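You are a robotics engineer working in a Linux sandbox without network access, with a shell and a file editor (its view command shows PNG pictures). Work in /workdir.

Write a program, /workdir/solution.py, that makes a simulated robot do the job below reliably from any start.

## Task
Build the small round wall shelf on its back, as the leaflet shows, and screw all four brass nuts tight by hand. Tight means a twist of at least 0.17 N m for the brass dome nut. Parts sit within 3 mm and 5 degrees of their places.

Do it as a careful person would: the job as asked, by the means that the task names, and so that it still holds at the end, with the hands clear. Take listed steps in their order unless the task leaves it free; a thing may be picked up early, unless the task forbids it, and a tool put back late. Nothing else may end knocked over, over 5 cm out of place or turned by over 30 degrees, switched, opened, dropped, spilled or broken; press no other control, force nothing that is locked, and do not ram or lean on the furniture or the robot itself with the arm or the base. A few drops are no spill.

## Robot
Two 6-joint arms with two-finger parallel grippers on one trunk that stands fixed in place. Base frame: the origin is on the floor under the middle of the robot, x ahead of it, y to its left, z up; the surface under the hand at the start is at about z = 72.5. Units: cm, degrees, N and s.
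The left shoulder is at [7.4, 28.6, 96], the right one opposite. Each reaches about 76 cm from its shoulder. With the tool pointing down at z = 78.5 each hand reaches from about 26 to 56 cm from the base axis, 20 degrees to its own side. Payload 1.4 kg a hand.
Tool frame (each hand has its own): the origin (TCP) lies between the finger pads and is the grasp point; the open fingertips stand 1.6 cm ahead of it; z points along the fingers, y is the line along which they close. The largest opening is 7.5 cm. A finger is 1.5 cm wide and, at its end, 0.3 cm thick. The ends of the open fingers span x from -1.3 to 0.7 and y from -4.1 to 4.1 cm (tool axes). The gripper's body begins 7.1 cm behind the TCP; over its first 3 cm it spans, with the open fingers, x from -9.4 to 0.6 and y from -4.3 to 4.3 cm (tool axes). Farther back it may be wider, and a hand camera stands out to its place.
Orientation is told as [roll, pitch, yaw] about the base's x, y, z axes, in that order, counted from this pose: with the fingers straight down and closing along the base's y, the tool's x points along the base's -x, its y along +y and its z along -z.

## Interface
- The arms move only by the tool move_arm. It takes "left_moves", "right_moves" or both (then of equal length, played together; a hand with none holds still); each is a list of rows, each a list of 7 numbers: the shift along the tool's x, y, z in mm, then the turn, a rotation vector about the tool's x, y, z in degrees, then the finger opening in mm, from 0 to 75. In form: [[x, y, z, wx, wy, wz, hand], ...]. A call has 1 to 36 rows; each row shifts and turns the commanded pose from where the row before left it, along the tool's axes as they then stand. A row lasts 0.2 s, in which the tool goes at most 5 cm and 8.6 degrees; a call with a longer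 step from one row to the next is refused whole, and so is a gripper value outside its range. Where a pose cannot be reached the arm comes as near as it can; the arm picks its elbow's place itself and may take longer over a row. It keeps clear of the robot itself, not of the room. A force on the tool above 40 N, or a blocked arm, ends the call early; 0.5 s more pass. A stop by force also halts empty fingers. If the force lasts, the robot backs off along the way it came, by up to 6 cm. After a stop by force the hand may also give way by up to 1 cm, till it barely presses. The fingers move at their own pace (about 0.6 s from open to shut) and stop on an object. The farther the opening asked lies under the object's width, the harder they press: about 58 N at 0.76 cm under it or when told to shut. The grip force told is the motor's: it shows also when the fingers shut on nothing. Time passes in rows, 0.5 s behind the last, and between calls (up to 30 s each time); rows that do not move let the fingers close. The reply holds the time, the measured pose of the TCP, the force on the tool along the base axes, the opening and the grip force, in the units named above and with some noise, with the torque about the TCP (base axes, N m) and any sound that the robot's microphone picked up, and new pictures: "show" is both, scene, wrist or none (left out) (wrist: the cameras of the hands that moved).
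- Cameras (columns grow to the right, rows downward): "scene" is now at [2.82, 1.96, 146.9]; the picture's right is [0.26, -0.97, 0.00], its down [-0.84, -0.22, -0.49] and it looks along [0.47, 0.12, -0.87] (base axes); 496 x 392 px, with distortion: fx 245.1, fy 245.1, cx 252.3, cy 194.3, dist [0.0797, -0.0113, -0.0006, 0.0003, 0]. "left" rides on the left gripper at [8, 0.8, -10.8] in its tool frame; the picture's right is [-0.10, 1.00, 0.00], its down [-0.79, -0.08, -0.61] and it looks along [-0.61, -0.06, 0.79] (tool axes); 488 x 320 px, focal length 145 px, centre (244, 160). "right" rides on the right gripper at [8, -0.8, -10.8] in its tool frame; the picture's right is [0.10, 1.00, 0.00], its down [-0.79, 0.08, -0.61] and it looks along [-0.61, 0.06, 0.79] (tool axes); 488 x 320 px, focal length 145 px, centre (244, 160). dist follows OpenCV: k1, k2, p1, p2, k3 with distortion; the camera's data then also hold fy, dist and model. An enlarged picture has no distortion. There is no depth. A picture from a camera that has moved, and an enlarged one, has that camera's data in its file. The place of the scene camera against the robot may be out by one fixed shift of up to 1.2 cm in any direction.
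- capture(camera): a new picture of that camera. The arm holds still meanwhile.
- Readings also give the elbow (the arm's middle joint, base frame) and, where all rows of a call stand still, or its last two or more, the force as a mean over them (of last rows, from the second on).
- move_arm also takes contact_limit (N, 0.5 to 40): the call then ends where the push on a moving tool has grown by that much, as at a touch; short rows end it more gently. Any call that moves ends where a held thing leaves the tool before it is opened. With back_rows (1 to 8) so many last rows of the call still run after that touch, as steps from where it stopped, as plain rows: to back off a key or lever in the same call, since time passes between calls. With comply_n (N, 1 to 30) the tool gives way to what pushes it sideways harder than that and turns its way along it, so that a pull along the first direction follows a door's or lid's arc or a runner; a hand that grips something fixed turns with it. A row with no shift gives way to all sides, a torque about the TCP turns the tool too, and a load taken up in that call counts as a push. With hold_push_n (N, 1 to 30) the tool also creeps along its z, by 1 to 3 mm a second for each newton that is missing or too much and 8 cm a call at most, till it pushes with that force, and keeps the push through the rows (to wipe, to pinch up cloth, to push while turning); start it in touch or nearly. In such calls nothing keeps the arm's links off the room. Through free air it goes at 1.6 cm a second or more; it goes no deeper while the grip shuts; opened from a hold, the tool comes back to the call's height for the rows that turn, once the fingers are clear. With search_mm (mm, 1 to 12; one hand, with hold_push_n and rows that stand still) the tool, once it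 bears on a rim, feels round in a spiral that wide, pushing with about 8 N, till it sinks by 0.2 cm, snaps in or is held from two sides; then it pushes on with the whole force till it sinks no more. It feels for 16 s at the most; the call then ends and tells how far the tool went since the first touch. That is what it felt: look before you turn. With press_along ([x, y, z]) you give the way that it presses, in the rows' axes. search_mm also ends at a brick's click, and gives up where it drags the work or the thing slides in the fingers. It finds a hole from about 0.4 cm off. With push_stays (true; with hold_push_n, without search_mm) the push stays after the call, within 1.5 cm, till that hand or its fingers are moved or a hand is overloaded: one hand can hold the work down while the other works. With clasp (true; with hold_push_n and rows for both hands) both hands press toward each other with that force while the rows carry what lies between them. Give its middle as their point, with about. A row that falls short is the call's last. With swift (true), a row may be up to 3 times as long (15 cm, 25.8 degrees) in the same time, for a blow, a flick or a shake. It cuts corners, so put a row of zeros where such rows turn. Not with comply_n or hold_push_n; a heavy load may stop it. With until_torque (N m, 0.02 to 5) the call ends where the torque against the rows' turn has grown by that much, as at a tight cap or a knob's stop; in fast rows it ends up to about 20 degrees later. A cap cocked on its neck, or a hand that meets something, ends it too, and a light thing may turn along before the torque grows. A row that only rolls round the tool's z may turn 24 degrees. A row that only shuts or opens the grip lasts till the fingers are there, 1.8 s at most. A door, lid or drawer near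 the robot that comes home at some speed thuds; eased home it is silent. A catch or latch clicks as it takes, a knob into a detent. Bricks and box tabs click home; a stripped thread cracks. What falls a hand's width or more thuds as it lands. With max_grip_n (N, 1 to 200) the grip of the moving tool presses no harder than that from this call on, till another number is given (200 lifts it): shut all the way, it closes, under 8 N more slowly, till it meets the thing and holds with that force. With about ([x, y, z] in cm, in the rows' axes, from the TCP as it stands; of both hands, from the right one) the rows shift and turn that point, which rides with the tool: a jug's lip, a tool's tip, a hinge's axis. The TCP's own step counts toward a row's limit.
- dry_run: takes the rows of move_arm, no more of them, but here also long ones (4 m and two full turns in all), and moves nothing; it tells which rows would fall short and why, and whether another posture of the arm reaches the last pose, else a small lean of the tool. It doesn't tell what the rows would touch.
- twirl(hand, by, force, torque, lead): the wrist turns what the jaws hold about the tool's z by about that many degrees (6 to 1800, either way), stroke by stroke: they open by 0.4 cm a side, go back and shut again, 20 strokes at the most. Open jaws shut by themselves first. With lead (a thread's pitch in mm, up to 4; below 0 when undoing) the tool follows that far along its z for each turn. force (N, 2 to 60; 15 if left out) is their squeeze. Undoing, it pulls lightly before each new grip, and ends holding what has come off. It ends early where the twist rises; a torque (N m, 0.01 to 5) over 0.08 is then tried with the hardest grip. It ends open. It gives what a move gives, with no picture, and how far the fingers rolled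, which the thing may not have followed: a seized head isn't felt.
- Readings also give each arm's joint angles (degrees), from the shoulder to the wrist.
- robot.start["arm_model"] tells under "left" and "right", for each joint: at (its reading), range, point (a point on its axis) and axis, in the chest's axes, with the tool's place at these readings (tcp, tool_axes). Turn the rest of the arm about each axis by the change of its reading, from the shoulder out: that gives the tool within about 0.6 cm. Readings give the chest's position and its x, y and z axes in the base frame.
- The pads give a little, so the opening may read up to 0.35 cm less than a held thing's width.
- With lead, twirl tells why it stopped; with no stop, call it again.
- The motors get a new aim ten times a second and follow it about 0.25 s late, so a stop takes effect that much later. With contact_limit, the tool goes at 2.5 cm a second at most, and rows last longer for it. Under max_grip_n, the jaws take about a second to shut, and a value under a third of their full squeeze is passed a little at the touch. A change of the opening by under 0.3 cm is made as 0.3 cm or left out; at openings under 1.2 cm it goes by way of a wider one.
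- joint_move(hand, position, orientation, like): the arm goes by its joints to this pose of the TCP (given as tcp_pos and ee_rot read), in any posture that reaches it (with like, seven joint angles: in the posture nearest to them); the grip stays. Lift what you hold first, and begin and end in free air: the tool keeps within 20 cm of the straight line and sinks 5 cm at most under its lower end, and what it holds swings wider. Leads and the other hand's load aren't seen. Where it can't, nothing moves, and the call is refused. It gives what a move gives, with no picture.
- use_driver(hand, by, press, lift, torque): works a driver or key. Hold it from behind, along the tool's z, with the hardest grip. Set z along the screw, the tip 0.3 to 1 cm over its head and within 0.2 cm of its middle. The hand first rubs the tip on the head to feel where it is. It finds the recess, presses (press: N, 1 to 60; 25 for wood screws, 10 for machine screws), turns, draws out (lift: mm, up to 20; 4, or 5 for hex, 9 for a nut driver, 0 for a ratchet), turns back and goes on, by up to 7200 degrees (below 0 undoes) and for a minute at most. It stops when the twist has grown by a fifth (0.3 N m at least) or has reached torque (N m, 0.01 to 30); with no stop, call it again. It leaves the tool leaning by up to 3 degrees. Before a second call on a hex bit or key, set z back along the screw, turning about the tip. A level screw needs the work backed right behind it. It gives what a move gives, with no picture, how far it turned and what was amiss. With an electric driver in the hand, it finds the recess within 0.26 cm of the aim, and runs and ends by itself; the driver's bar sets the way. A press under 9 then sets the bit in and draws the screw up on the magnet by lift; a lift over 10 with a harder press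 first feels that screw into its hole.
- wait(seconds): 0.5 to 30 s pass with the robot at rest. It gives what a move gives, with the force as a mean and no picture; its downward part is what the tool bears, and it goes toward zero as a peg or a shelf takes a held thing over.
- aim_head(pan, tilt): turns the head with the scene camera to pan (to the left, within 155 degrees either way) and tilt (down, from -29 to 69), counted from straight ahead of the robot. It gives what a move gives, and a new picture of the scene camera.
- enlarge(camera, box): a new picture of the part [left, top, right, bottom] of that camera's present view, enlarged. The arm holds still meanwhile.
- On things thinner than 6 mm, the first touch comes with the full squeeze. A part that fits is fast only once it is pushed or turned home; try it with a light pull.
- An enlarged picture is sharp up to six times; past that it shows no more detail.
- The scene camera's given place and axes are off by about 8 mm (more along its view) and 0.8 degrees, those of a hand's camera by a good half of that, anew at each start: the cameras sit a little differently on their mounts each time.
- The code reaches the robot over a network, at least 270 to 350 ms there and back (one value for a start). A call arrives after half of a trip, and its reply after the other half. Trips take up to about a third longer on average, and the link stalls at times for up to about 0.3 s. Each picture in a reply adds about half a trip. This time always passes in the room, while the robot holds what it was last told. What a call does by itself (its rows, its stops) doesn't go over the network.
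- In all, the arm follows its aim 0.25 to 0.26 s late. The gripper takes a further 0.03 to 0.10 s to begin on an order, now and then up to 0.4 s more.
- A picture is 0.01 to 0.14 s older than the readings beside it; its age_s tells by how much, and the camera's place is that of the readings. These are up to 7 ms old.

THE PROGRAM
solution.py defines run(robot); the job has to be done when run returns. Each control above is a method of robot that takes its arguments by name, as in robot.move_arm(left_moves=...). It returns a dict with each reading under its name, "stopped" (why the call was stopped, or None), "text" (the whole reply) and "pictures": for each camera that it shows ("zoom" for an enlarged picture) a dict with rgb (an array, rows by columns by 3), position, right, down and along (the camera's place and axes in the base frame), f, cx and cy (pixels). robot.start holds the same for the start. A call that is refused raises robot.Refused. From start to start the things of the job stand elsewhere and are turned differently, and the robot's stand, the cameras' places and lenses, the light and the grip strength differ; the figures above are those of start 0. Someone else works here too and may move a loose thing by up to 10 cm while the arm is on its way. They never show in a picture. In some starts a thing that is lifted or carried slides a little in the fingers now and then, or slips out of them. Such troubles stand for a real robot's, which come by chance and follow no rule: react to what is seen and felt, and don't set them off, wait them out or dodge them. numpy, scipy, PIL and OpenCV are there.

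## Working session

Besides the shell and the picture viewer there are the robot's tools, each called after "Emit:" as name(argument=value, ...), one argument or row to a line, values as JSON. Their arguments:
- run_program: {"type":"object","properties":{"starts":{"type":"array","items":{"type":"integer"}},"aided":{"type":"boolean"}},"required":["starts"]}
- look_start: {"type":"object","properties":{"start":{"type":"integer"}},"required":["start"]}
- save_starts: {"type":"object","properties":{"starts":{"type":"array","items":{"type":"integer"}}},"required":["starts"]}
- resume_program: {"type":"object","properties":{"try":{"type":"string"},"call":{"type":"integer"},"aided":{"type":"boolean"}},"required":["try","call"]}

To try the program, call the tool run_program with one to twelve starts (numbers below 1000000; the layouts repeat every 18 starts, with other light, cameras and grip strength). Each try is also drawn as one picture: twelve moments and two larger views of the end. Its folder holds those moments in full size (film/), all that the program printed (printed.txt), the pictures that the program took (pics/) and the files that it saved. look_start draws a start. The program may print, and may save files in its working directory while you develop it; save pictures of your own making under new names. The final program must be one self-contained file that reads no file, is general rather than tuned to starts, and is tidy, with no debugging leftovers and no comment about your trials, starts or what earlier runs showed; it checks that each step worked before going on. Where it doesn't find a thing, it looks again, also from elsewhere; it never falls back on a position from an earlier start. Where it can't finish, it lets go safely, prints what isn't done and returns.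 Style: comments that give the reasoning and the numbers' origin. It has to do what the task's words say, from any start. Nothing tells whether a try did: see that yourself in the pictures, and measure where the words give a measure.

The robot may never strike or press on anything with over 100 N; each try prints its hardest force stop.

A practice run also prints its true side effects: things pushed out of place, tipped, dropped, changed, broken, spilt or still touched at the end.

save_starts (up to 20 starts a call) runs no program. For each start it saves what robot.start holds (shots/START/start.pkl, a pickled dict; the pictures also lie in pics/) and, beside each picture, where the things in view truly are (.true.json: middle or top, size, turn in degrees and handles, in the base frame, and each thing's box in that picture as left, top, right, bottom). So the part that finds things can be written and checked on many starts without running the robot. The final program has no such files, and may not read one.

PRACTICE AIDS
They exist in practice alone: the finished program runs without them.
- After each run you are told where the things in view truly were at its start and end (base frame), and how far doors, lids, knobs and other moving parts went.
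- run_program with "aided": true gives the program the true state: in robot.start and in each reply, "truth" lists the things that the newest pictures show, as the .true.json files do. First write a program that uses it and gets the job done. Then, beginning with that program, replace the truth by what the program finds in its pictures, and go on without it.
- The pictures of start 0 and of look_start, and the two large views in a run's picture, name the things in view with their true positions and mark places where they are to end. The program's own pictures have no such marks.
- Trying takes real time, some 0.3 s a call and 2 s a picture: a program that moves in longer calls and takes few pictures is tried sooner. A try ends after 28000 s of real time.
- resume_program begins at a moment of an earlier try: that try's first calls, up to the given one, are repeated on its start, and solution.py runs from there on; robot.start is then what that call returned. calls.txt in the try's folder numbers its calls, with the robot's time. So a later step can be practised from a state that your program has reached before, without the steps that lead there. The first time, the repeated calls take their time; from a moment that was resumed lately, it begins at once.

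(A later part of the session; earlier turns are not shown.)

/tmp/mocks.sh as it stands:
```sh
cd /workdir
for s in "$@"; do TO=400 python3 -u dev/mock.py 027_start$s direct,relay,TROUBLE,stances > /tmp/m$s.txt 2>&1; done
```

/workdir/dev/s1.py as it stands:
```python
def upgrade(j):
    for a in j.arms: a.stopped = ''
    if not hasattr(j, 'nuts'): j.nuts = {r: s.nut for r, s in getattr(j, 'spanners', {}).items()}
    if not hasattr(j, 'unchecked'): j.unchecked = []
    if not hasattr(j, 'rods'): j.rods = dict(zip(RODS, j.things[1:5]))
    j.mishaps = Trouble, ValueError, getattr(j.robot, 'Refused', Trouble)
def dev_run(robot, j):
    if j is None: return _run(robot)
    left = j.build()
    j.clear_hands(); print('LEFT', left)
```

```bash
cd /workdir; cat dev/mocks.sh; cat dev/build.py; diff -r dev/src_034 src
```

```text
cd /workdir; export OMP_NUM_THREADS=1 OPENBLAS_NUM_THREADS=1
for s in "$@"; do TO=400 python3 -u dev/mock.py $s direct,relay,TROUBLE,stances > /tmp/mk/$s.txt 2>&1; done
"""build.py [script.py [checkpoint.pkl]] : dev build;  build.py final : the clean program"""
import sys,glob,base64,zlib,re
src=''.join(open(f).read() for f in sorted(glob.glob('/workdir/src/*.py')))
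if sys.argv[1]=='final':
    src=''.join(l for l in src.splitlines(True) if not l.rstrip().endswith('#D'))
else:
    src+=open('/workdir/dev/harness.py').read()+open(sys.argv[1]).read()
    if len(sys.argv)>2: src+='\n_CK=%r\n'%['/workdir/'+f for f in sys.argv[2:]]
compile(src,'solution.py','exec');open('/workdir/solution.py','w').write(src)
diff -r dev/src_034/10_geometry.py src/10_geometry.py
14a15
> from scipy.linalg import block_diag
diff -r dev/src_034/20_vision.py src/20_vision.py
94a95,98
>     def burnt(self, pixels):
>         """For each pixel, the share of its three colours that is burnt out."""
>         return (self.sample(pixels[None])[0] > 245).mean(1)
> 
165a170,176
>     def match(self, reach):
>         """Finds the picture's edge next to each point, and which way along its normal glare would push it."""
>         _, pixels, normals = self.place()
>         offset, self.strength = self.picture.nearest_edges(pixels, normals, reach)
>         self.found = pixels + offset[:, None] * normals
>         self.pushed = self.picture.burnt(self.found - 2.5 * normals) - self.picture.burnt(self.found + 2.5 * normals)
> 
192,195c203
<     cov = np.zeros((6 * len(frames),) * 2)
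<     for k, frame in enumerate(frames):
<         cov[6 * k:6 * k + 6, 6 * k:6 * k + 6] = sound(frame.cov)
<     return cov
---
>     return block_diag(*(sound(frame.cov) for frame in frames))
234c242
< def fit(pictures, bodies, free, others=(), coarse=True):
---
> def fit(pictures, bodies, free, others=(), coarse=True, glare=0.0):
237,238c245,247
<     `others` only hide things. Returns for each body the share of its edge points
<     that found an edge within a pixel, and how many points there were.
---
>     Burnt-out white blooms over its edges, by a pixel at worst; how far is found too, for each picture.
>     `others` only hide things. Returns for each body the share of its edge points that found an edge
>     within a pixel, and how many points there were. A point that is lost in such white counts for `glare`.
240,241c249,256
<     starts, prior = [frame.local for frame in free], np.linalg.inv(joint_covariance(free))
<     if coarse and free:
---
>     def misses(outline, pixels, normals):
>         """How far each point is from its edge, and how that changes with each picture's bloom."""
>         pushed = np.outer(outline.pushed, [picture is outline.picture for picture in pictures])
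>         return ((outline.found - pixels) * normals).sum(1) - pushed @ blooms, pushed
> 
>     starts, blooms = [frame.local for frame in free], np.zeros(len(pictures))
>     prior = np.linalg.inv(block_diag(joint_covariance(free), 0.5 ** 2 * np.eye(len(pictures))))
>     if coarse:
243,244c258
<     information, seen = prior, []
<     for number, reach in enumerate((5, 3.5, 2.5, 2, 2) if free else (2,)):
---
>     for number, reach in enumerate((5, 3.5, 2.5, 2, 2)):
248,251c262,263
<             _, pixels, normals = outline.place()
<             offset, outline.strength = outline.picture.nearest_edges(pixels, normals, reach)
<             outline.found = pixels + offset[:, None] * normals
<         for _ in range(3 if free else 0):
---
>             outline.match(reach)
>         for _ in range(3):
253c265
<             pull = prior @ np.concatenate([twist_between(f.local, T) for f, T in zip(free, starts)])
---
>             pull = prior @ np.concatenate([*(twist_between(f.local, T) for f, T in zip(free, starts)), -blooms])
256,257c268,269
<                 J = np.einsum("ni,nij->nj", normals, outline.jacobian(points, free))
<                 miss = ((outline.found - pixels) * normals).sum(1)
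---
>                 miss, pushed = misses(outline, pixels, normals)
>                 J = np.c_[np.einsum("ni,nij->nj", normals, outline.jacobian(points, free)), pushed]
265a278
>             blooms += step[6 * len(free):]
272,273c285,286
<         miss = ((outline.found - pixels) * normals).sum(1)
<         hits[outline.body].extend((abs(miss) < 1) & (outline.strength > 3.5))
---
>         hit = (abs(misses(outline, pixels, normals)[0]) < 1) & (outline.strength > 3.5)
>         hits[outline.body].extend(np.where(hit, 1, glare * (outline.picture.burnt(pixels) == 1)))
diff -r dev/src_034/40_cell.py src/40_cell.py
67c67,68
<             result = fit(pictures, bodies, free, self.things, coarse or wider > 1)
---
>             # No edge can show in glare, so it speaks neither for nor against a fit.
>             result = fit(pictures, bodies, free, self.things, coarse or wider > 1, glare=0.5)
170c171
<         for thing in (self.hoop, self.front, *self.planks):
---
>         for thing, twin in (*itertools.permutations((self.hoop, self.front)), *itertools.permutations(self.planks)):
180c181
<                 picture, thing.shape, z, centre, (reach, reach), yaw + np.arange(-swing, swing, 4), 3))
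---
>                 picture, thing.shape, z, centre, (reach, reach), yaw + np.arange(-swing, swing, 4), 5))
184,185c185,188
<                 found.append((support(fit([picture], riders, [thing], others), riders), thing.local))
<                 if found[-1][0] > 0.75:
---
>                 share = support(fit([picture], riders, [thing], others), riders)
>                 # The two planks look much alike, and so do the hoops: none may be found where its twin is.
>                 found.append((share if np.linalg.norm((thing.T - twin.T)[:3, 3]) > 4 else 0, thing.local))
>                 if found[-1][0] > (PLAINLY_SEEN if thing in self.planks else 0.75):
diff -r dev/src_034/50_job.py src/50_job.py
169a170
>         part, aim = arm.held, seat
171,172c172,173
<             self.dip(arm, seat, kind, 0, attempt)
<             if self.on_rods(arm.held, seat):
---
>             self.dip(arm, aim, kind, 0, attempt)
>             if self.on_rods(part, seat):
173a175,179
>             # In glare a white spacer looks bigger, and so nearer to the hand's camera. If it seems to
>             # have stopped above the rod's tip, that gap tells how far along the line of sight it truly is.
>             gap, sight = -self.depths(part).max(), (part.T - arm.camera.T)[:3, 3] @ self.hoop.T[:3, :3]
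>             aim = shifted(seat, gap / sight[2] * sight * [1, 1, 0]) if kind == "spacer" and gap > SEATED else seat
>             note('AIM', (aim - seat)[:3, 3])  #D
```

```bash
cd /workdir; grep -n "fit(" src/*.py | grep -v "def fit"; grep -n "\.look(" src/*.py; mkdir -p /tmp/mk; python3 dev/build.py dev/s1.py; time (sh dev/mocks.sh 5 1 & sh dev/mocks.sh 0 11 & wait); tail -n 3 /tmp/mk/*.txt
```

```text
src/20_vision.py:206:def coarse_fit(pictures, bodies, free, others):
src/20_vision.py:257:        coarse_fit(pictures, bodies, free, others)
src/40_cell.py:68:            result = fit(pictures, bodies, free, self.things, coarse or wider > 1, glare=0.5)
src/40_cell.py:94:        return support(fit(pictures, fingers, [arm.camera]), fingers) > SEEN
src/40_cell.py:107:                result = fit([picture], bodies, [hoop])
src/40_cell.py:120:                found.append((fit([picture], [plank], [plank], self.things)[plank][0], plank))
src/40_cell.py:140:        fit([front_picture], [self.front], [self.front])
src/40_cell.py:167:        fit(pictures, self.things, [self.head, *free], coarse=False)
src/40_cell.py:185:                share = support(fit([picture], riders, [thing], others), riders)
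src/40_cell.py:195:            fit([self.photo(points=outline_points(*riders), margin=1)], riders, [thing], others)
src/40_cell.py:244:            share, count = fit([picture], [part], [part], self.things + others)[part]
src/50_job.py:44:        fit(self.watch(arm, arm.held, False), [tip], [tip], self.things + [arm.held], coarse=False)
src/50_job.py:62:            found.append((fit(pictures, self.things, free, self.things)[front][0], front.local))
src/50_job.py:238:            found.append((fit([picture], [part], [part], self.things)[part][0], part))
src/40_cell.py:205:                found += self.look(arm, [self.photo(arm)])
src/45_small.py:129:                self.look(arm, [picture])
src/45_small.py:148:        self.look(arm, [picture])
src/45_small.py:164:            return self.look(arm, [self.photo(arm, [part.centre], 5)], [part])
src/45_small.py:181:            self.look(arm, [self.photo(arm, [part.centre], 5)], [part], widenings=0)
src/45_small.py:251:        self.look(arm, [self.photo(arm, [T[:3, 3]], 9)], [part])
src/50_job.py:34:        if self.look(arm, pictures, [part, self.hoop], coarse):
src/50_job.py:66:        seen = self.look(arm, pictures, [front, self.hoop])
src/50_job.py:272:            if not self.look(arm, [self.photo(arm, points, 4), self.photo(None, points, 2)], [part]):
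src/60_nuts.py:63:        self.look()
src/60_nuts.py:83:            self.look()
src/60_nuts.py:130:        if withstood and self.look() > 2 * SEATED:
src/70_run.py:108:            self.look(arm, [self.photo(arm, outline_points(part), 4)], [part])
==> /tmp/mk/0.txt <==
   stances right (0, -1) {25: (26, 32, 90), 30: (23, 32, 120), 35: (26, 32, 120), 40: (28, 32, 120)}
the last check of the nuts 65s
LEFT [] least camera room 2.20833207056177 ('right', array([ 39.46,  24.53, 139.48,  -7.84,  91.2 ,   0.05]), array([ 21.72, -18.32,  80.99]))

==> /tmp/mk/1.txt <==
   stances right (0, -1) {30: (29, 25, 90), 35: (32, 25, 90), 40: (28, 25, 120)}
the last check of the nuts 78s
LEFT [] least camera room 3.514695125386595 ('right', array([-10.8 ,  24.09, 137.11,   4.79,  91.18,   0.05]), array([ 23.03, -34.1 ,  82.96]))

==> /tmp/mk/11.txt <==
   stances right (0, -1) {0: (22, 27, 180), 5: (20, 27, 180), 10: (17, 27, 180), 15: (14, 27, 180), 20: (12, 27, 180), 25: (14, 27, 180), 30: (17, 27, 180), 35: (20, 27, 180), 40: (22, 27, 180)}
the last check of the nuts 137s
LEFT [] least camera room 0.8332460669221042 ('right', array([ -8.41,  30.44, 136.31,  35.31,  89.9 ,  -0.  ]), array([ 16.18, -32.21,  88.6 ]))

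==> /tmp/mk/15.txt <==
   stances right (0, -1) {5: (20, 33, 180), 10: (17, 33, 180), 15: (14, 33, 180), 20: (12, 33, 180), 25: (14, 33, 180), 30: (17, 33, 180), 35: (20, 33, 180), 40: (22, 33, 180)}
the last check of the nuts 217s
LEFT [] least camera room 0.9468206037381108 ('right', array([-11.93,  20.73, 142.65,   3.53,  90.08,   0.01]), array([ 20.49, -33.98,  83.14]))

==> /tmp/mk/16.txt <==
   stances right (0, -1) {10: (29, 44, 180), 15: (17, 44, 150), 20: (14, 44, 150), 25: (17, 44, 150), 30: (19, 44, 150), 35: (22, 44, 150), 40: (24, 44, 150)}
the last check of the nuts 174s
LEFT [] least camera room -0.004868458581380963 ('right', array([ 21.48,  28.81, 128.43,  52.83,  79.45,  18.82]), array([ 16.56, -21.17,  93.72]))

==> /tmp/mk/20.txt <==
   stances right (0, -1) {25: (37, 25, 75), 30: (29, 25, 90), 35: (26, 25, 120), 40: (28, 25, 120)}
the last check of the nuts 131s
LEFT [] least camera room 2.755279069659636 ('right', array([ 10.41,   8.2 , 138.3 ,  15.39,  93.38,   8.46]), array([ 22.21, -26.32,  88.48]))

==> /tmp/mk/29.txt <==
   stances right (0, -1) {0: (26, 27, 180), 5: (20, 27, 180), 10: (17, 27, 180), 15: (14, 27, 180), 20: (12, 27, 180), 25: (14, 27, 180), 30: (17, 27, 180), 35: (20, 27, 180), 40: (22, 27, 180)}
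the last check of the nuts 171s
LEFT [] least camera room 0.8849525036992247 ('right', array([ -7.57,  28.4 , 137.88,  30.35,  88.51,   0.43]), array([ 16.39, -31.84,  87.63]))

==> /tmp/mk/30.txt <==
   stances right (0, -1) {35: (41, 29, 75), 40: (34, 29, 90)}
the last check of the nuts 79s
LEFT [] least camera room 5.191773204272195 ('right', array([ -2.5 ,  27.41, 136.96,  -0.63,  91.18,  -2.36]), array([ 24.59, -32.32,  81.11]))

==> /tmp/mk/5.txt <==
   stances right (0, -1) {15: (21, 35, 120), 20: (14, 35, 150), 25: (17, 35, 150), 30: (19, 35, 150), 35: (22, 35, 150), 40: (24, 35, 150)}
the last check of the nuts 63s
LEFT [] least camera room 1.6796513345959774 ('left', array([69.43, 65.96, 61.36, 24.43, 90.4 ,  0.01]), array([ 22.42, -11.45,  79.21]))

==> /tmp/mk/50.txt <==
   stances right (0, -1) {15: (17, 22, 150), 20: (14, 22, 150), 25: (17, 22, 150), 30: (19, 22, 150), 35: (22, 22, 150), 40: (24, 22, 150)}
the last check of the nuts 81s
LEFT [] least camera room 2.0794633576426165 ('right', array([ 12.32,  25.03, 138.81,   5.53,  92.91,  10.79]), array([ 21.47, -25.24,  82.66]))

==> /tmp/mk/6.txt <==
   stances right (0, -1) {35: (48, 29, 60), 40: (34, 29, 90)}
the last check of the nuts 62s
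LEFT [] least camera room 1.6889353405501524 ('right', array([ 22.13,  25.46, 138.4 ,   2.62,  95.33,  14.69]), array([ 21.21, -21.84,  81.96]))

==> /tmp/mk/9.txt <==
   stances right (0, -1) {20: (18, 27, 120), 25: (20, 27, 120), 30: (23, 27, 120), 35: (22, 27, 150), 40: (24, 27, 150)}
the last check of the nuts 81s
LEFT [] least camera room 2.898732489779551 ('right', array([ 23.18,  21.62, 140.78,   4.61,  86.12, -14.67]), array([ 22.39, -26.8 ,  83.17]))
real	3m23.261s
user	5m36.761s
sys	0m0.252s
```

```bash
cd /workdir; cat src/45_small.py; sed -n 40,110p src/40_cell.py
```

```text
# ---------------------------------------------------------------- picking up spacers and nuts

PARTS_END = -35                 # where along the board the small parts are laid out
LEANS = range(-40, 46, 5)       # beyond these the gripper's body or its camera meets the board
EASY_LEAN = 15                  # puts the wrist above the fingertips, so that a push goes straight down
FINGER_PLAY = 0.55              # between each open finger and a small part
STANDS, LIES = 10, 60           # degrees of tilt up to which a part stands, and from which it lies on its side
RELAY_COST = 30                 # a grip more awkward than this is worse than moving the part first
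SMALL_WEIGHT = {"spacer": 0.02, "nut": 0.3}     # N, from their sizes in plastic and brass


def tip_corner(lean):
    """The point of the fingertips' edge, a little inside its lower corner, that is aimed at a part."""
    return np.array([0.08 + lean / 120, 0, FINGERTIP])


def small_grip(part, centre, yaw, lean, depth=None):
    """The hand's pose with the fingertips so far below a small part's centre.

    If no depth is given, they end about 1.5 mm above a standing part's underside.
    """
    R = hand_axes(yaw, lean)
    return pose(centre - (part.height / 2 - 0.27 if depth is None else depth) * Z - R @ tip_corner(lean), R)


class Grip:
    """A way to hold a small part: the hand's yaw and lean, the width between the fingers, and their depth."""

    def __init__(self, part, yaw, lean, width, depth):
        self.part, self.yaw, self.lean, self.width, self.depth = part, yaw, lean, width, depth
        self.opening = width + 2 * FINGER_PLAY

    @property
    def T(self):
        return small_grip(self.part, self.part.centre, self.yaw, self.lean, self.depth)


class Picker(Cell):
    """Finds the small parts, picks them up and, where that helps, sets them down elsewhere."""

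    def room_for(self, arm, T, opening, obstacles):
        """How clear the hand is of the things round it at a pose near the board."""
        points = apply(T, gripper_points(opening, arm.camera.local))
        tips, rest = np.split(points, [TIP_POINTS])
        floors = [box_solid([-200, -200, 0], [200, 200, TABLE_Z]), *self.board.solids()]
        # The fingertips are steered by sight; the rest of the hand sways, and gets more room.
        return min(clearance(tips, obstacles), 15 * clearance(tips, floors),
                   0.4 * clearance(rest, obstacles), 0.7 * clearance(rest, floors))

    def awkwardness(self, arm, T, sight, opening, obstacles, least_room):
        """A cost for working at a pose near the board, from where the hand's camera has to see a point."""
        room = self.room_for(arm, T, opening, obstacles) if arm.may_reach(T) else 0
        q = arm.solve(T) if room > least_room else None
        if q is None:
            return np.inf
        # Close to the robot, the plate is in the way of the view, and of the hand, which comes down aslant there.
        plate, points = arm.plate(q), apply(T, gripper_points(opening, arm.camera.local))
        room = min(room, *(0.5 * clearance(points + lift * (Z + X / 4), [plate]) for lift in (0, 3, 6, 9)))
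        if room <= least_room or hidden(apply(T, arm.camera.local[:3, 3]), sight[None] - 0.7 * X, [plate], [])[0]:
            return np.inf
        return arm.strain([T, shifted(T, 3 * Z)]) + 50 * max(0, least_room + 0.7 - room)

    def grips(self, arm, part, lean_costs):
        """The ways in which an arm can take a part with these leans, each with its cost, best first."""
        outward, axis = arm.bearing(part.centre)[0], part.T[:3, 2]
        toward, tilt = np.arctan2(axis[1], axis[0]) / DEG, part.tilt()
        across = 2 * part.radius
        if tilt < STANDS:
            ways = [(0, outward + k, across, None) for k in range(-165, 180, 15)]
        elif tilt < LIES:
            # It rests on some edge, so the fingers go only just past its middle. They will turn it square to them.
            ways = [(60 * abs(np.sin(k * DEG)), toward + k, across + 0.7 * abs(np.sin(k * DEG)), 0.2)
                    for k in range(-180, 180, 15)]
        else:
            # By its round side, well past its middle, or else by its ends; flat ends need less depth.
            ends = [(120, NUT_HIGH, 0.45)] if part.kind == "nut" else [(120, SPACER_HIGH, 0.45), (130, SPACER_HIGH, 0)]
            ways = [(cost, toward + k, width, depth) for k in (-90, 0, 90, 180)
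                    for cost, width, depth in (ends if k % 180 else [(0, across, 0.45)])]
        options = [(cost + lean_cost + abs(wrapped(yaw - outward)) / 4, Grip(part, yaw, lean, width, depth))
                   for cost, yaw, width, depth in ways for lean, lean_cost in lean_costs.items()]
        obstacles = self.near_obstacles(part)
        return best_first(options, lambda grip: self.awkwardness(
            arm, grip.T, part.centre, grip.opening, obstacles, 0.2))

    # ---- finding one

    def view_from_above(self, arm, point, again=0):
        """Brings the hand's camera over a point; asked again, from another side."""
        part, obstacles = SmallPart("nut", pose(point)), self.near_obstacles(None)
        outward = arm.bearing(point)[0]
        liked = outward + (0, 45, -45)[again % 3]
        ways = itertools.product(range(-120, 121, 30), range(-15, 46, 15), (5, 9, 15), (0, 5))
        options = [(abs(swing) / 3 + abs(lean - EASY_LEAN) + 6 * lift + 4 * beyond,
                    small_grip(part, part.centre + lift * Z + beyond * X, liked + swing, lean))
                   for swing, lean, lift, beyond in ways]
        _, T = cheapest(options, lambda T: self.awkwardness(arm, T, point - X, 4.0, obstacles, 0.8))
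        if T is not None:
            arm.opening = 4.0
            self.travel(arm, arm.solve(T))
        return T is not None

    def failures_at(self, part):
        return sum(np.linalg.norm(point - part.centre) < 2 for point in self.failures)

    def misgivings(self, part):
        """Grows with how unlikely it is that a coloured patch is a part."""
        return 0.4 * self.failures_at(part) + max(0, self.off_board(part.centre)) / 3 + 3 * max(0, 0.75 - part.merit)

    def searches(self):
        """Looks for the small parts, each time more widely."""
        def head_view(y):
            self.note_loose(self.photo(None, block_points(self.board.T @ pose([0, y, 0]), 19, 15, 1), 0))

        head_view(PARTS_END)
        yield
        for arm in self.arms:
            self.park(arm)
        for y in (-48, 40, 15, -10, PARTS_END):
            head_view(y)
        yield
        for x, y in ((-15, -35), (0, -38), (13, -35), (-15, -18), (0, -20), (13, -18), (-15, 0), (0, 0), (12, 0),
                     (-15, 18), (12, 18)):
            point = apply(self.board.T, [x, y, 0])
            arm = self.nearest_arm(point)
            if self.view_from_above(arm, point):
                picture = self.photo(arm, [point], 11)
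                self.look(arm, [picture])
                self.note_loose(picture, point)
                yield

    def nearest_arm(self, point):
        return min(self.arms, key=lambda arm: arm.bearing(point)[1])

    def candidates(self, kind, doubt):
        for _ in self.searches():
            likely = [part for part in self.loose if part.kind == kind and self.misgivings(part) < doubt]
            if likely:
                return likely
        return []

    def inspect(self, arm, guess, again):
        """Looks at a candidate from close by; returns the part as it lies, or None."""
        if not self.view_from_above(arm, guess.T[:3, 3], again):
            return None
        picture = self.photo(arm, [guess.centre], 7)
        self.look(arm, [picture])
        self.note_loose(picture, guess.centre)
        # Under glare its colour may not stand out, though its outline does.
        guess = next((part for part in self.loose
                      if part.kind == guess.kind and np.linalg.norm(part.centre - guess.centre) < 2), guess)
        part = self.identify(picture, guess)
        if part is not None:
            self.loose = [other for other in self.loose if other is not guess] + [part]
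        return part

    # ---- taking it

    def pick(self, arm, grip):
        """Takes a part, looking again on the way down since it may have been moved; returns whether it is held."""
        def seen():
            part.cov = part.cov + sliding(0.03, 1)
            return self.look(arm, [self.photo(arm, [part.centre], 5)], [part])

        part, arm.opening = grip.part, grip.opening
        self.travel(arm, arm.solve(shifted(grip.T, 2.4 * Z)))
        if not seen():
            return False
        arm.settle(shifted(grip.T, 2.4 * Z), (0.2, 0.2, 0.5, 2, 2, 3), FINGERTIP * Z)
        arm.follow(arm.line(shifted(grip.T, 0.1 * Z), 0.8), free=False)
        held = seen()
        if held:
            arm.settle(grip.T, (0.2, 0.2, 0.11, 2, 2, 4), FINGERTIP * Z)
            held = arm.grip(part, grip.width, SMALL_WEIGHT[part.kind], np.zeros(3))
        if not held:
            arm.let_go(grip.opening)
        else:
            self.loose.remove(part)
            part.local[1, 3] -= (inverse(arm.tool.T) @ pose(part.centre))[1, 3]      # the jaws centre it
            self.look(arm, [self.photo(arm, [part.centre], 5)], [part], widenings=0)
            note('in hand', apply(inverse(arm.tool.T), part.centre), 'height %.2f' % (part.T[2, 3] - BOARD_Z), 'tilt %.1f' % part.tilt())  #D
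        arm.lift(2.5)
        return held

    def free_spots(self, part, taker, lean_costs):
        """Clear places on the board from which `taker` could take a part well, with the costs of that."""
        def best_grip(point):
            return next(self.grips(taker, SmallPart(part.kind, pose(point)), lean_costs), (np.inf,))[0]

        obstacles, spots = self.near_obstacles(part), []
        for x, y in itertools.product(np.arange(-14.5, 15, 2.4), np.arange(-44, -10, 2.4)):
            point = apply(self.board.T, [x, y, 0])
            room = min(clearance(point[None] + 0.5 * Z, obstacles),
                       np.linalg.norm((point - self.hoop.T[:3, 3])[:2]) - RING_OUTER)
            if room > 2.4:      # an arm works best about 38 cm from its shoulder, and away from the plate
                spots.append((abs(taker.bearing(point)[1] - 38) - 2 * min(room, 5) + max(0, 27 - point[0]), point))
        spots.sort(key=lambda spot: spot[0])
        return list(itertools.islice(best_first(spots[:24], best_grip), 8))

    def set_down_pose(self, arm, grip, point):
        """The cost of setting a part down at a point as upright as may be, and the hand's axes placed at that point.

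        A part let go within 40 degrees of upright falls on to its base, as it is wider than high.
        """
        part, obstacles, options = grip.part, self.near_obstacles(grip.part) + self.beyond_board(), []
        local = inverse(grip.T) @ part.T
        outward = arm.bearing(point)[0]
        for lean in LEANS:
            tilt = part.tilt(hand_axes(0, lean) @ local[:3, 2])
            if part.tilt() > STANDS or lean == grip.lean:
                cost = tilt + 3 * max(0, tilt - 35)
                options += [(cost + abs(swing) / 4, pose(point, hand_axes(outward + swing, lean)))
                            for swing in range(-105, 106, 15)]
        return cheapest(options, lambda T: self.awkwardness(
            arm, self.lowered(arm, part.shape, local, T), point, grip.opening, obstacles, 0.7))

    @staticmethod
    def lowered(arm, shape, local, T):
        """The hand's pose, turned as T, that has a held part over T's place and just on the board."""
        part = apply(local, shape.edges[:, 0]) @ T[:3, :3].T
        fingers = gripper_points(2.0, arm.camera.local)[:TIP_POINTS] @ T[:3, :3].T
        lowest = min(part[:, 2].min(), fingers[:, 2].min() - 0.1)
        return shifted(T, -np.r_[part.mean(0)[:2], lowest])

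    def relay(self, arm, part, taker, lean_costs):
        """Moves a part to where `taker` can take it with one of the given leans; returns whether it did.

        A part that does not stand, or can be taken only awkwardly, is first stood up well within this arm's reach.
        """
        def best_spot(grip):
            return cheapest(spots, lambda point: self.set_down_pose(arm, grip, point)[0])

        # For standing a part up, the side from which it is taken matters as well as the lean.
        stands = part.tilt() < STANDS
        grips = [way for lean in LEANS for way in itertools.islice(
            self.grips(arm, part, {lean: abs(lean - EASY_LEAN) / 2}), 1 if stands else 3)]
        for purpose in [(taker, lean_costs)] * int(stands) + [(arm, {EASY_LEAN: 0})]:
            spots = self.free_spots(part, *purpose)
            _, grip = cheapest(sorted(grips, key=lambda way: way[0])[:16], lambda grip: best_spot(grip)[0])
            cost = _  #D
            if grip is not None:
                break
        else:
            return False
        _, T = self.set_down_pose(arm, grip, best_spot(grip)[1])
        note('relay', arm.side, 'yaw %.0f lean %d cost %.0f' % (grip.yaw, grip.lean, cost), 'to', T[:3, 3], T[:3, 2], 'set-down %.0f' % self.set_down_pose(arm, grip, T[:3, 3])[0], 'room %.2f' % self.room_for(arm, self.lowered(arm, part.shape, inverse(grip.T) @ part.T, T), grip.opening, self.near_obstacles(part)), arm.solve(self.lowered(arm, part.shape, inverse(grip.T) @ part.T, T)), 'pick', part.centre, 'room %.2f' % self.room_for(arm, grip.T, grip.opening, self.near_obstacles(part)), arm.solve(grip.T), 'spots', [round(c) for c, _ in spots])  #D
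        if not self.pick(arm, grip):
            return False
        self.travel(arm, arm.solve(shifted(self.lowered(arm, part.shape, part.local, T), 2.4 * Z)))
        self.look(arm, [self.photo(arm, [T[:3, 3]], 9)], [part])
        arm.follow(arm.line(self.lowered(arm, part.shape, part.local, T), 0.6), free=False)
        arm.let_go(grip.opening)
        arm.lift(3)
        self.loose.append(SmallPart(part.kind, pose(T[:3, 3])))
        return True

    def fetch(self, arm, kind, lean_costs):
        """Ends with a part upright in this arm's fingers, at one of the given leans; returns the grip."""
        def direct(part):
            return next(self.grips(arm, part, lean_costs if part.tilt() < STANDS else {}), (np.inf, None))

        def effort(option):
            part, cost = option
            distance = self.nearest_arm(part.centre).bearing(part.centre)[1]
            return 60 * self.misgivings(part) + min(cost, limit + distance / 10)

        limit, doubt = RELAY_COST, 1
        for _ in range(14):
            options = [(part, direct(part)[0]) for part in self.candidates(kind, doubt)]
            if not options:
                if doubt > 1:
                    break
                doubt = 3       # once the whole search has shown nothing likely, the unlikely is tried too
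                continue
            guess, cost = min(options, key=effort)
            failed = self.failures_at(guess)
            hand = arm if cost < limit and failed % 3 < 2 else self.nearest_arm(guess.centre)
            self.failures.append(guess.centre)      # till it is shown otherwise
            part = self.inspect(hand, guess, failed)
            if part is None:
                continue
            cost, grip = direct(part) if hand is arm else (np.inf, None)
            if grip is not None:
                note('direct', arm.side, 'yaw %.0f lean %d cost %.0f' % (grip.yaw, grip.lean, cost), part.centre, 'room %.2f' % self.room_for(arm, grip.T, grip.opening, self.near_obstacles(part)), arm.solve(grip.T))  #D
                if self.pick(arm, grip):
                    self.failures.pop()
                    return grip
            else:
                stood = part.tilt() < STANDS
                if self.relay(hand, part, arm, lean_costs):
                    self.failures.pop()
                    limit += 2 * RELAY_COST * stood     # it now lies as well as it can
        raise Trouble(f"no {kind} could be picked up")
        box = [0, 0, *view["rgb"].shape[1::-1]] if points is None else view_box(view, camera.T, points, margin)
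        data = self.robot.enlarge(camera="scene" if arm is None else arm.side, box=box)["pictures"]["zoom"]
        blockers = [solid for other in self.arms if other is not arm for solid in other.solids()]
        if arm is None:
            blockers.append(PLATE)
        else:
            blockers += [arm.plate(arm.q), *(placed(solid, arm.tool.T) for solid in gripper_solids(arm.width))]
        return Picture(data, camera, blockers)

    def look(self, arm, pictures, loose=(), coarse=True, widenings=2):
        """Fits the hand's pose, and the `loose` frames, to pictures; returns whether all of them showed.

        If they do not, the search is widened; a fit that still fails is undone. A plank that has slid
        lengthwise in the fingers still lies on its long edges, so it is sought on till it shows plainly.
        """
        bodies = self.things + [frame for frame in loose if frame not in self.things]
        telling = [body for body in bodies if body is not self.board]     # its dark edges are often lost
        free = [arm.tool, *loose]
        before = [(frame.local, frame.cov) for frame in free]
        merit, doubt, kept = 0, 1, before
        for wider, slack in ((1, 0), (3, 0.15), (8, 0.4))[:widenings + 1]:
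            for frame, (local, cov) in zip(free, before):
                frame.local, frame.cov = local, cov * wider
                if frame.parent is arm.tool:
                    frame.cov = frame.cov + spread([slack, 0.1 * slack, slack], [2 * slack, 15 * slack, 2 * slack])
                elif frame.parent is None and frame is not arm.tool:
                    frame.cov = frame.cov + sliding(slack, 4 * slack)
            # No edge can show in glare, so it speaks neither for nor against a fit.
            result = fit(pictures, bodies, free, self.things, coarse or wider > 1, glare=0.5)
            shown = support(result, telling) > self.enough and all(
                support(result, [body for body in bodies if body.rides_on(frame)]) > self.enough - frame.faintness
                for frame in loose)
            share = result[arm.held][0] if arm.held in loose and arm.held in self.planks else 1
            if shown and share > merit + 0.08:      # a smaller gain may be chance
                merit, doubt, kept = share, wider, [(frame.local, frame.cov) for frame in free]
            if merit > PLAINLY_SEEN:
                break
        for frame, (local, cov) in zip(free, kept):
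            frame.local, frame.cov = local, cov
        if merit:
            arm.doubt(doubt)
            arm.learn()
        return merit > 0

    # ---- the first look round

    def calibrate_camera(self, arm):
        """Finds how the hand's camera sits, from the outline of the fingers at two openings."""
        pictures, fingers = [], []
        for opening in (7.0, 2.0):
            arm.set_opening(opening, 4)
            fingers.append(Frame(np.eye(4), parent=arm.tool, shape=fingers_shape(arm.width)))
            pictures.append(self.photo(arm, outline_points(fingers[-1]), 1.0))
            pictures[-1].blockers, pictures[-1].only = [], fingers[-1]
        return support(fit(pictures, fingers, [arm.camera]), fingers) > SEEN

    def find_hoops(self, wide):
        """Both hoops, the one with the rods first, each with its picture."""
        ring = Shape([round_edge(HOOP_THICK * Z, radius, (0, 1), (0, 1)) for radius in (RING_INNER, RING_OUTER)])
        found = []
        for T in search_level(wide, ring, BOARD_Z, WORK_CENTRE, WORK_HALF, [0], 2):
            picture = self.photo(points=block_points(T, 16, 16, 8), margin=1)
            T, = search_level(picture, hoop_shape(False), BOARD_Z, T[:2, 3], (1.5, 1.5), range(-180, 180, 4))
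            hoop = Frame(T, shape=hoop_shape(False))
            rods = [Frame(np.eye(4), parent=hoop, shape=rod_shape(rod)) for rod in RODS]
            for bodies, cov in (([hoop], spread([0.8, 0.6, 1.5], [0.7, 0.7, 2])), ([hoop, *rods], spread(0.3, 0.5))):
                hoop.cov = cov
                result = fit([picture], bodies, [hoop])
            if result[hoop][0] < SEEN:
                raise Trouble("the two hoops were not found")
            found.append((support(result, rods), hoop.T, picture))
```

```bash
cd /workdir; python3 dev/build.py final; awk 'length>120' solution.py | head; grep -nE "#D|note\(|checkpoint|_CK|pickle|open\(|truth|imwrite|\.save\(" solution.py | head; grep -nE "print\(" solution.py; python3 -m pyflakes solution.py 2>&1 | head; wc solution.py; cp solution.py dev/final_039.py; rm -rf dev/src_039; cp -r src dev/src_039; python3 -c "
import importlib.util
s=importlib.util.spec_from_file_location('s','/workdir/solution.py');m=importlib.util.module_from_spec(s);s.loader.exec_module(m);print(m.run)"; rm -rf __pycache__
```

```text
2304:                print(f"the first look round: {trouble}")
2402:                print(f"{name}: {trouble}")
2418:        print(f"Nothing is built: {trouble}")
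2423:    print("Not done: " + ", ".join(left) if left else "The shelf is built and its four nuts are tight.")
python3.13: No module named pyflakes
  2423  15896 124806 solution.py
<function run at 0x7f4c1d744720>
```

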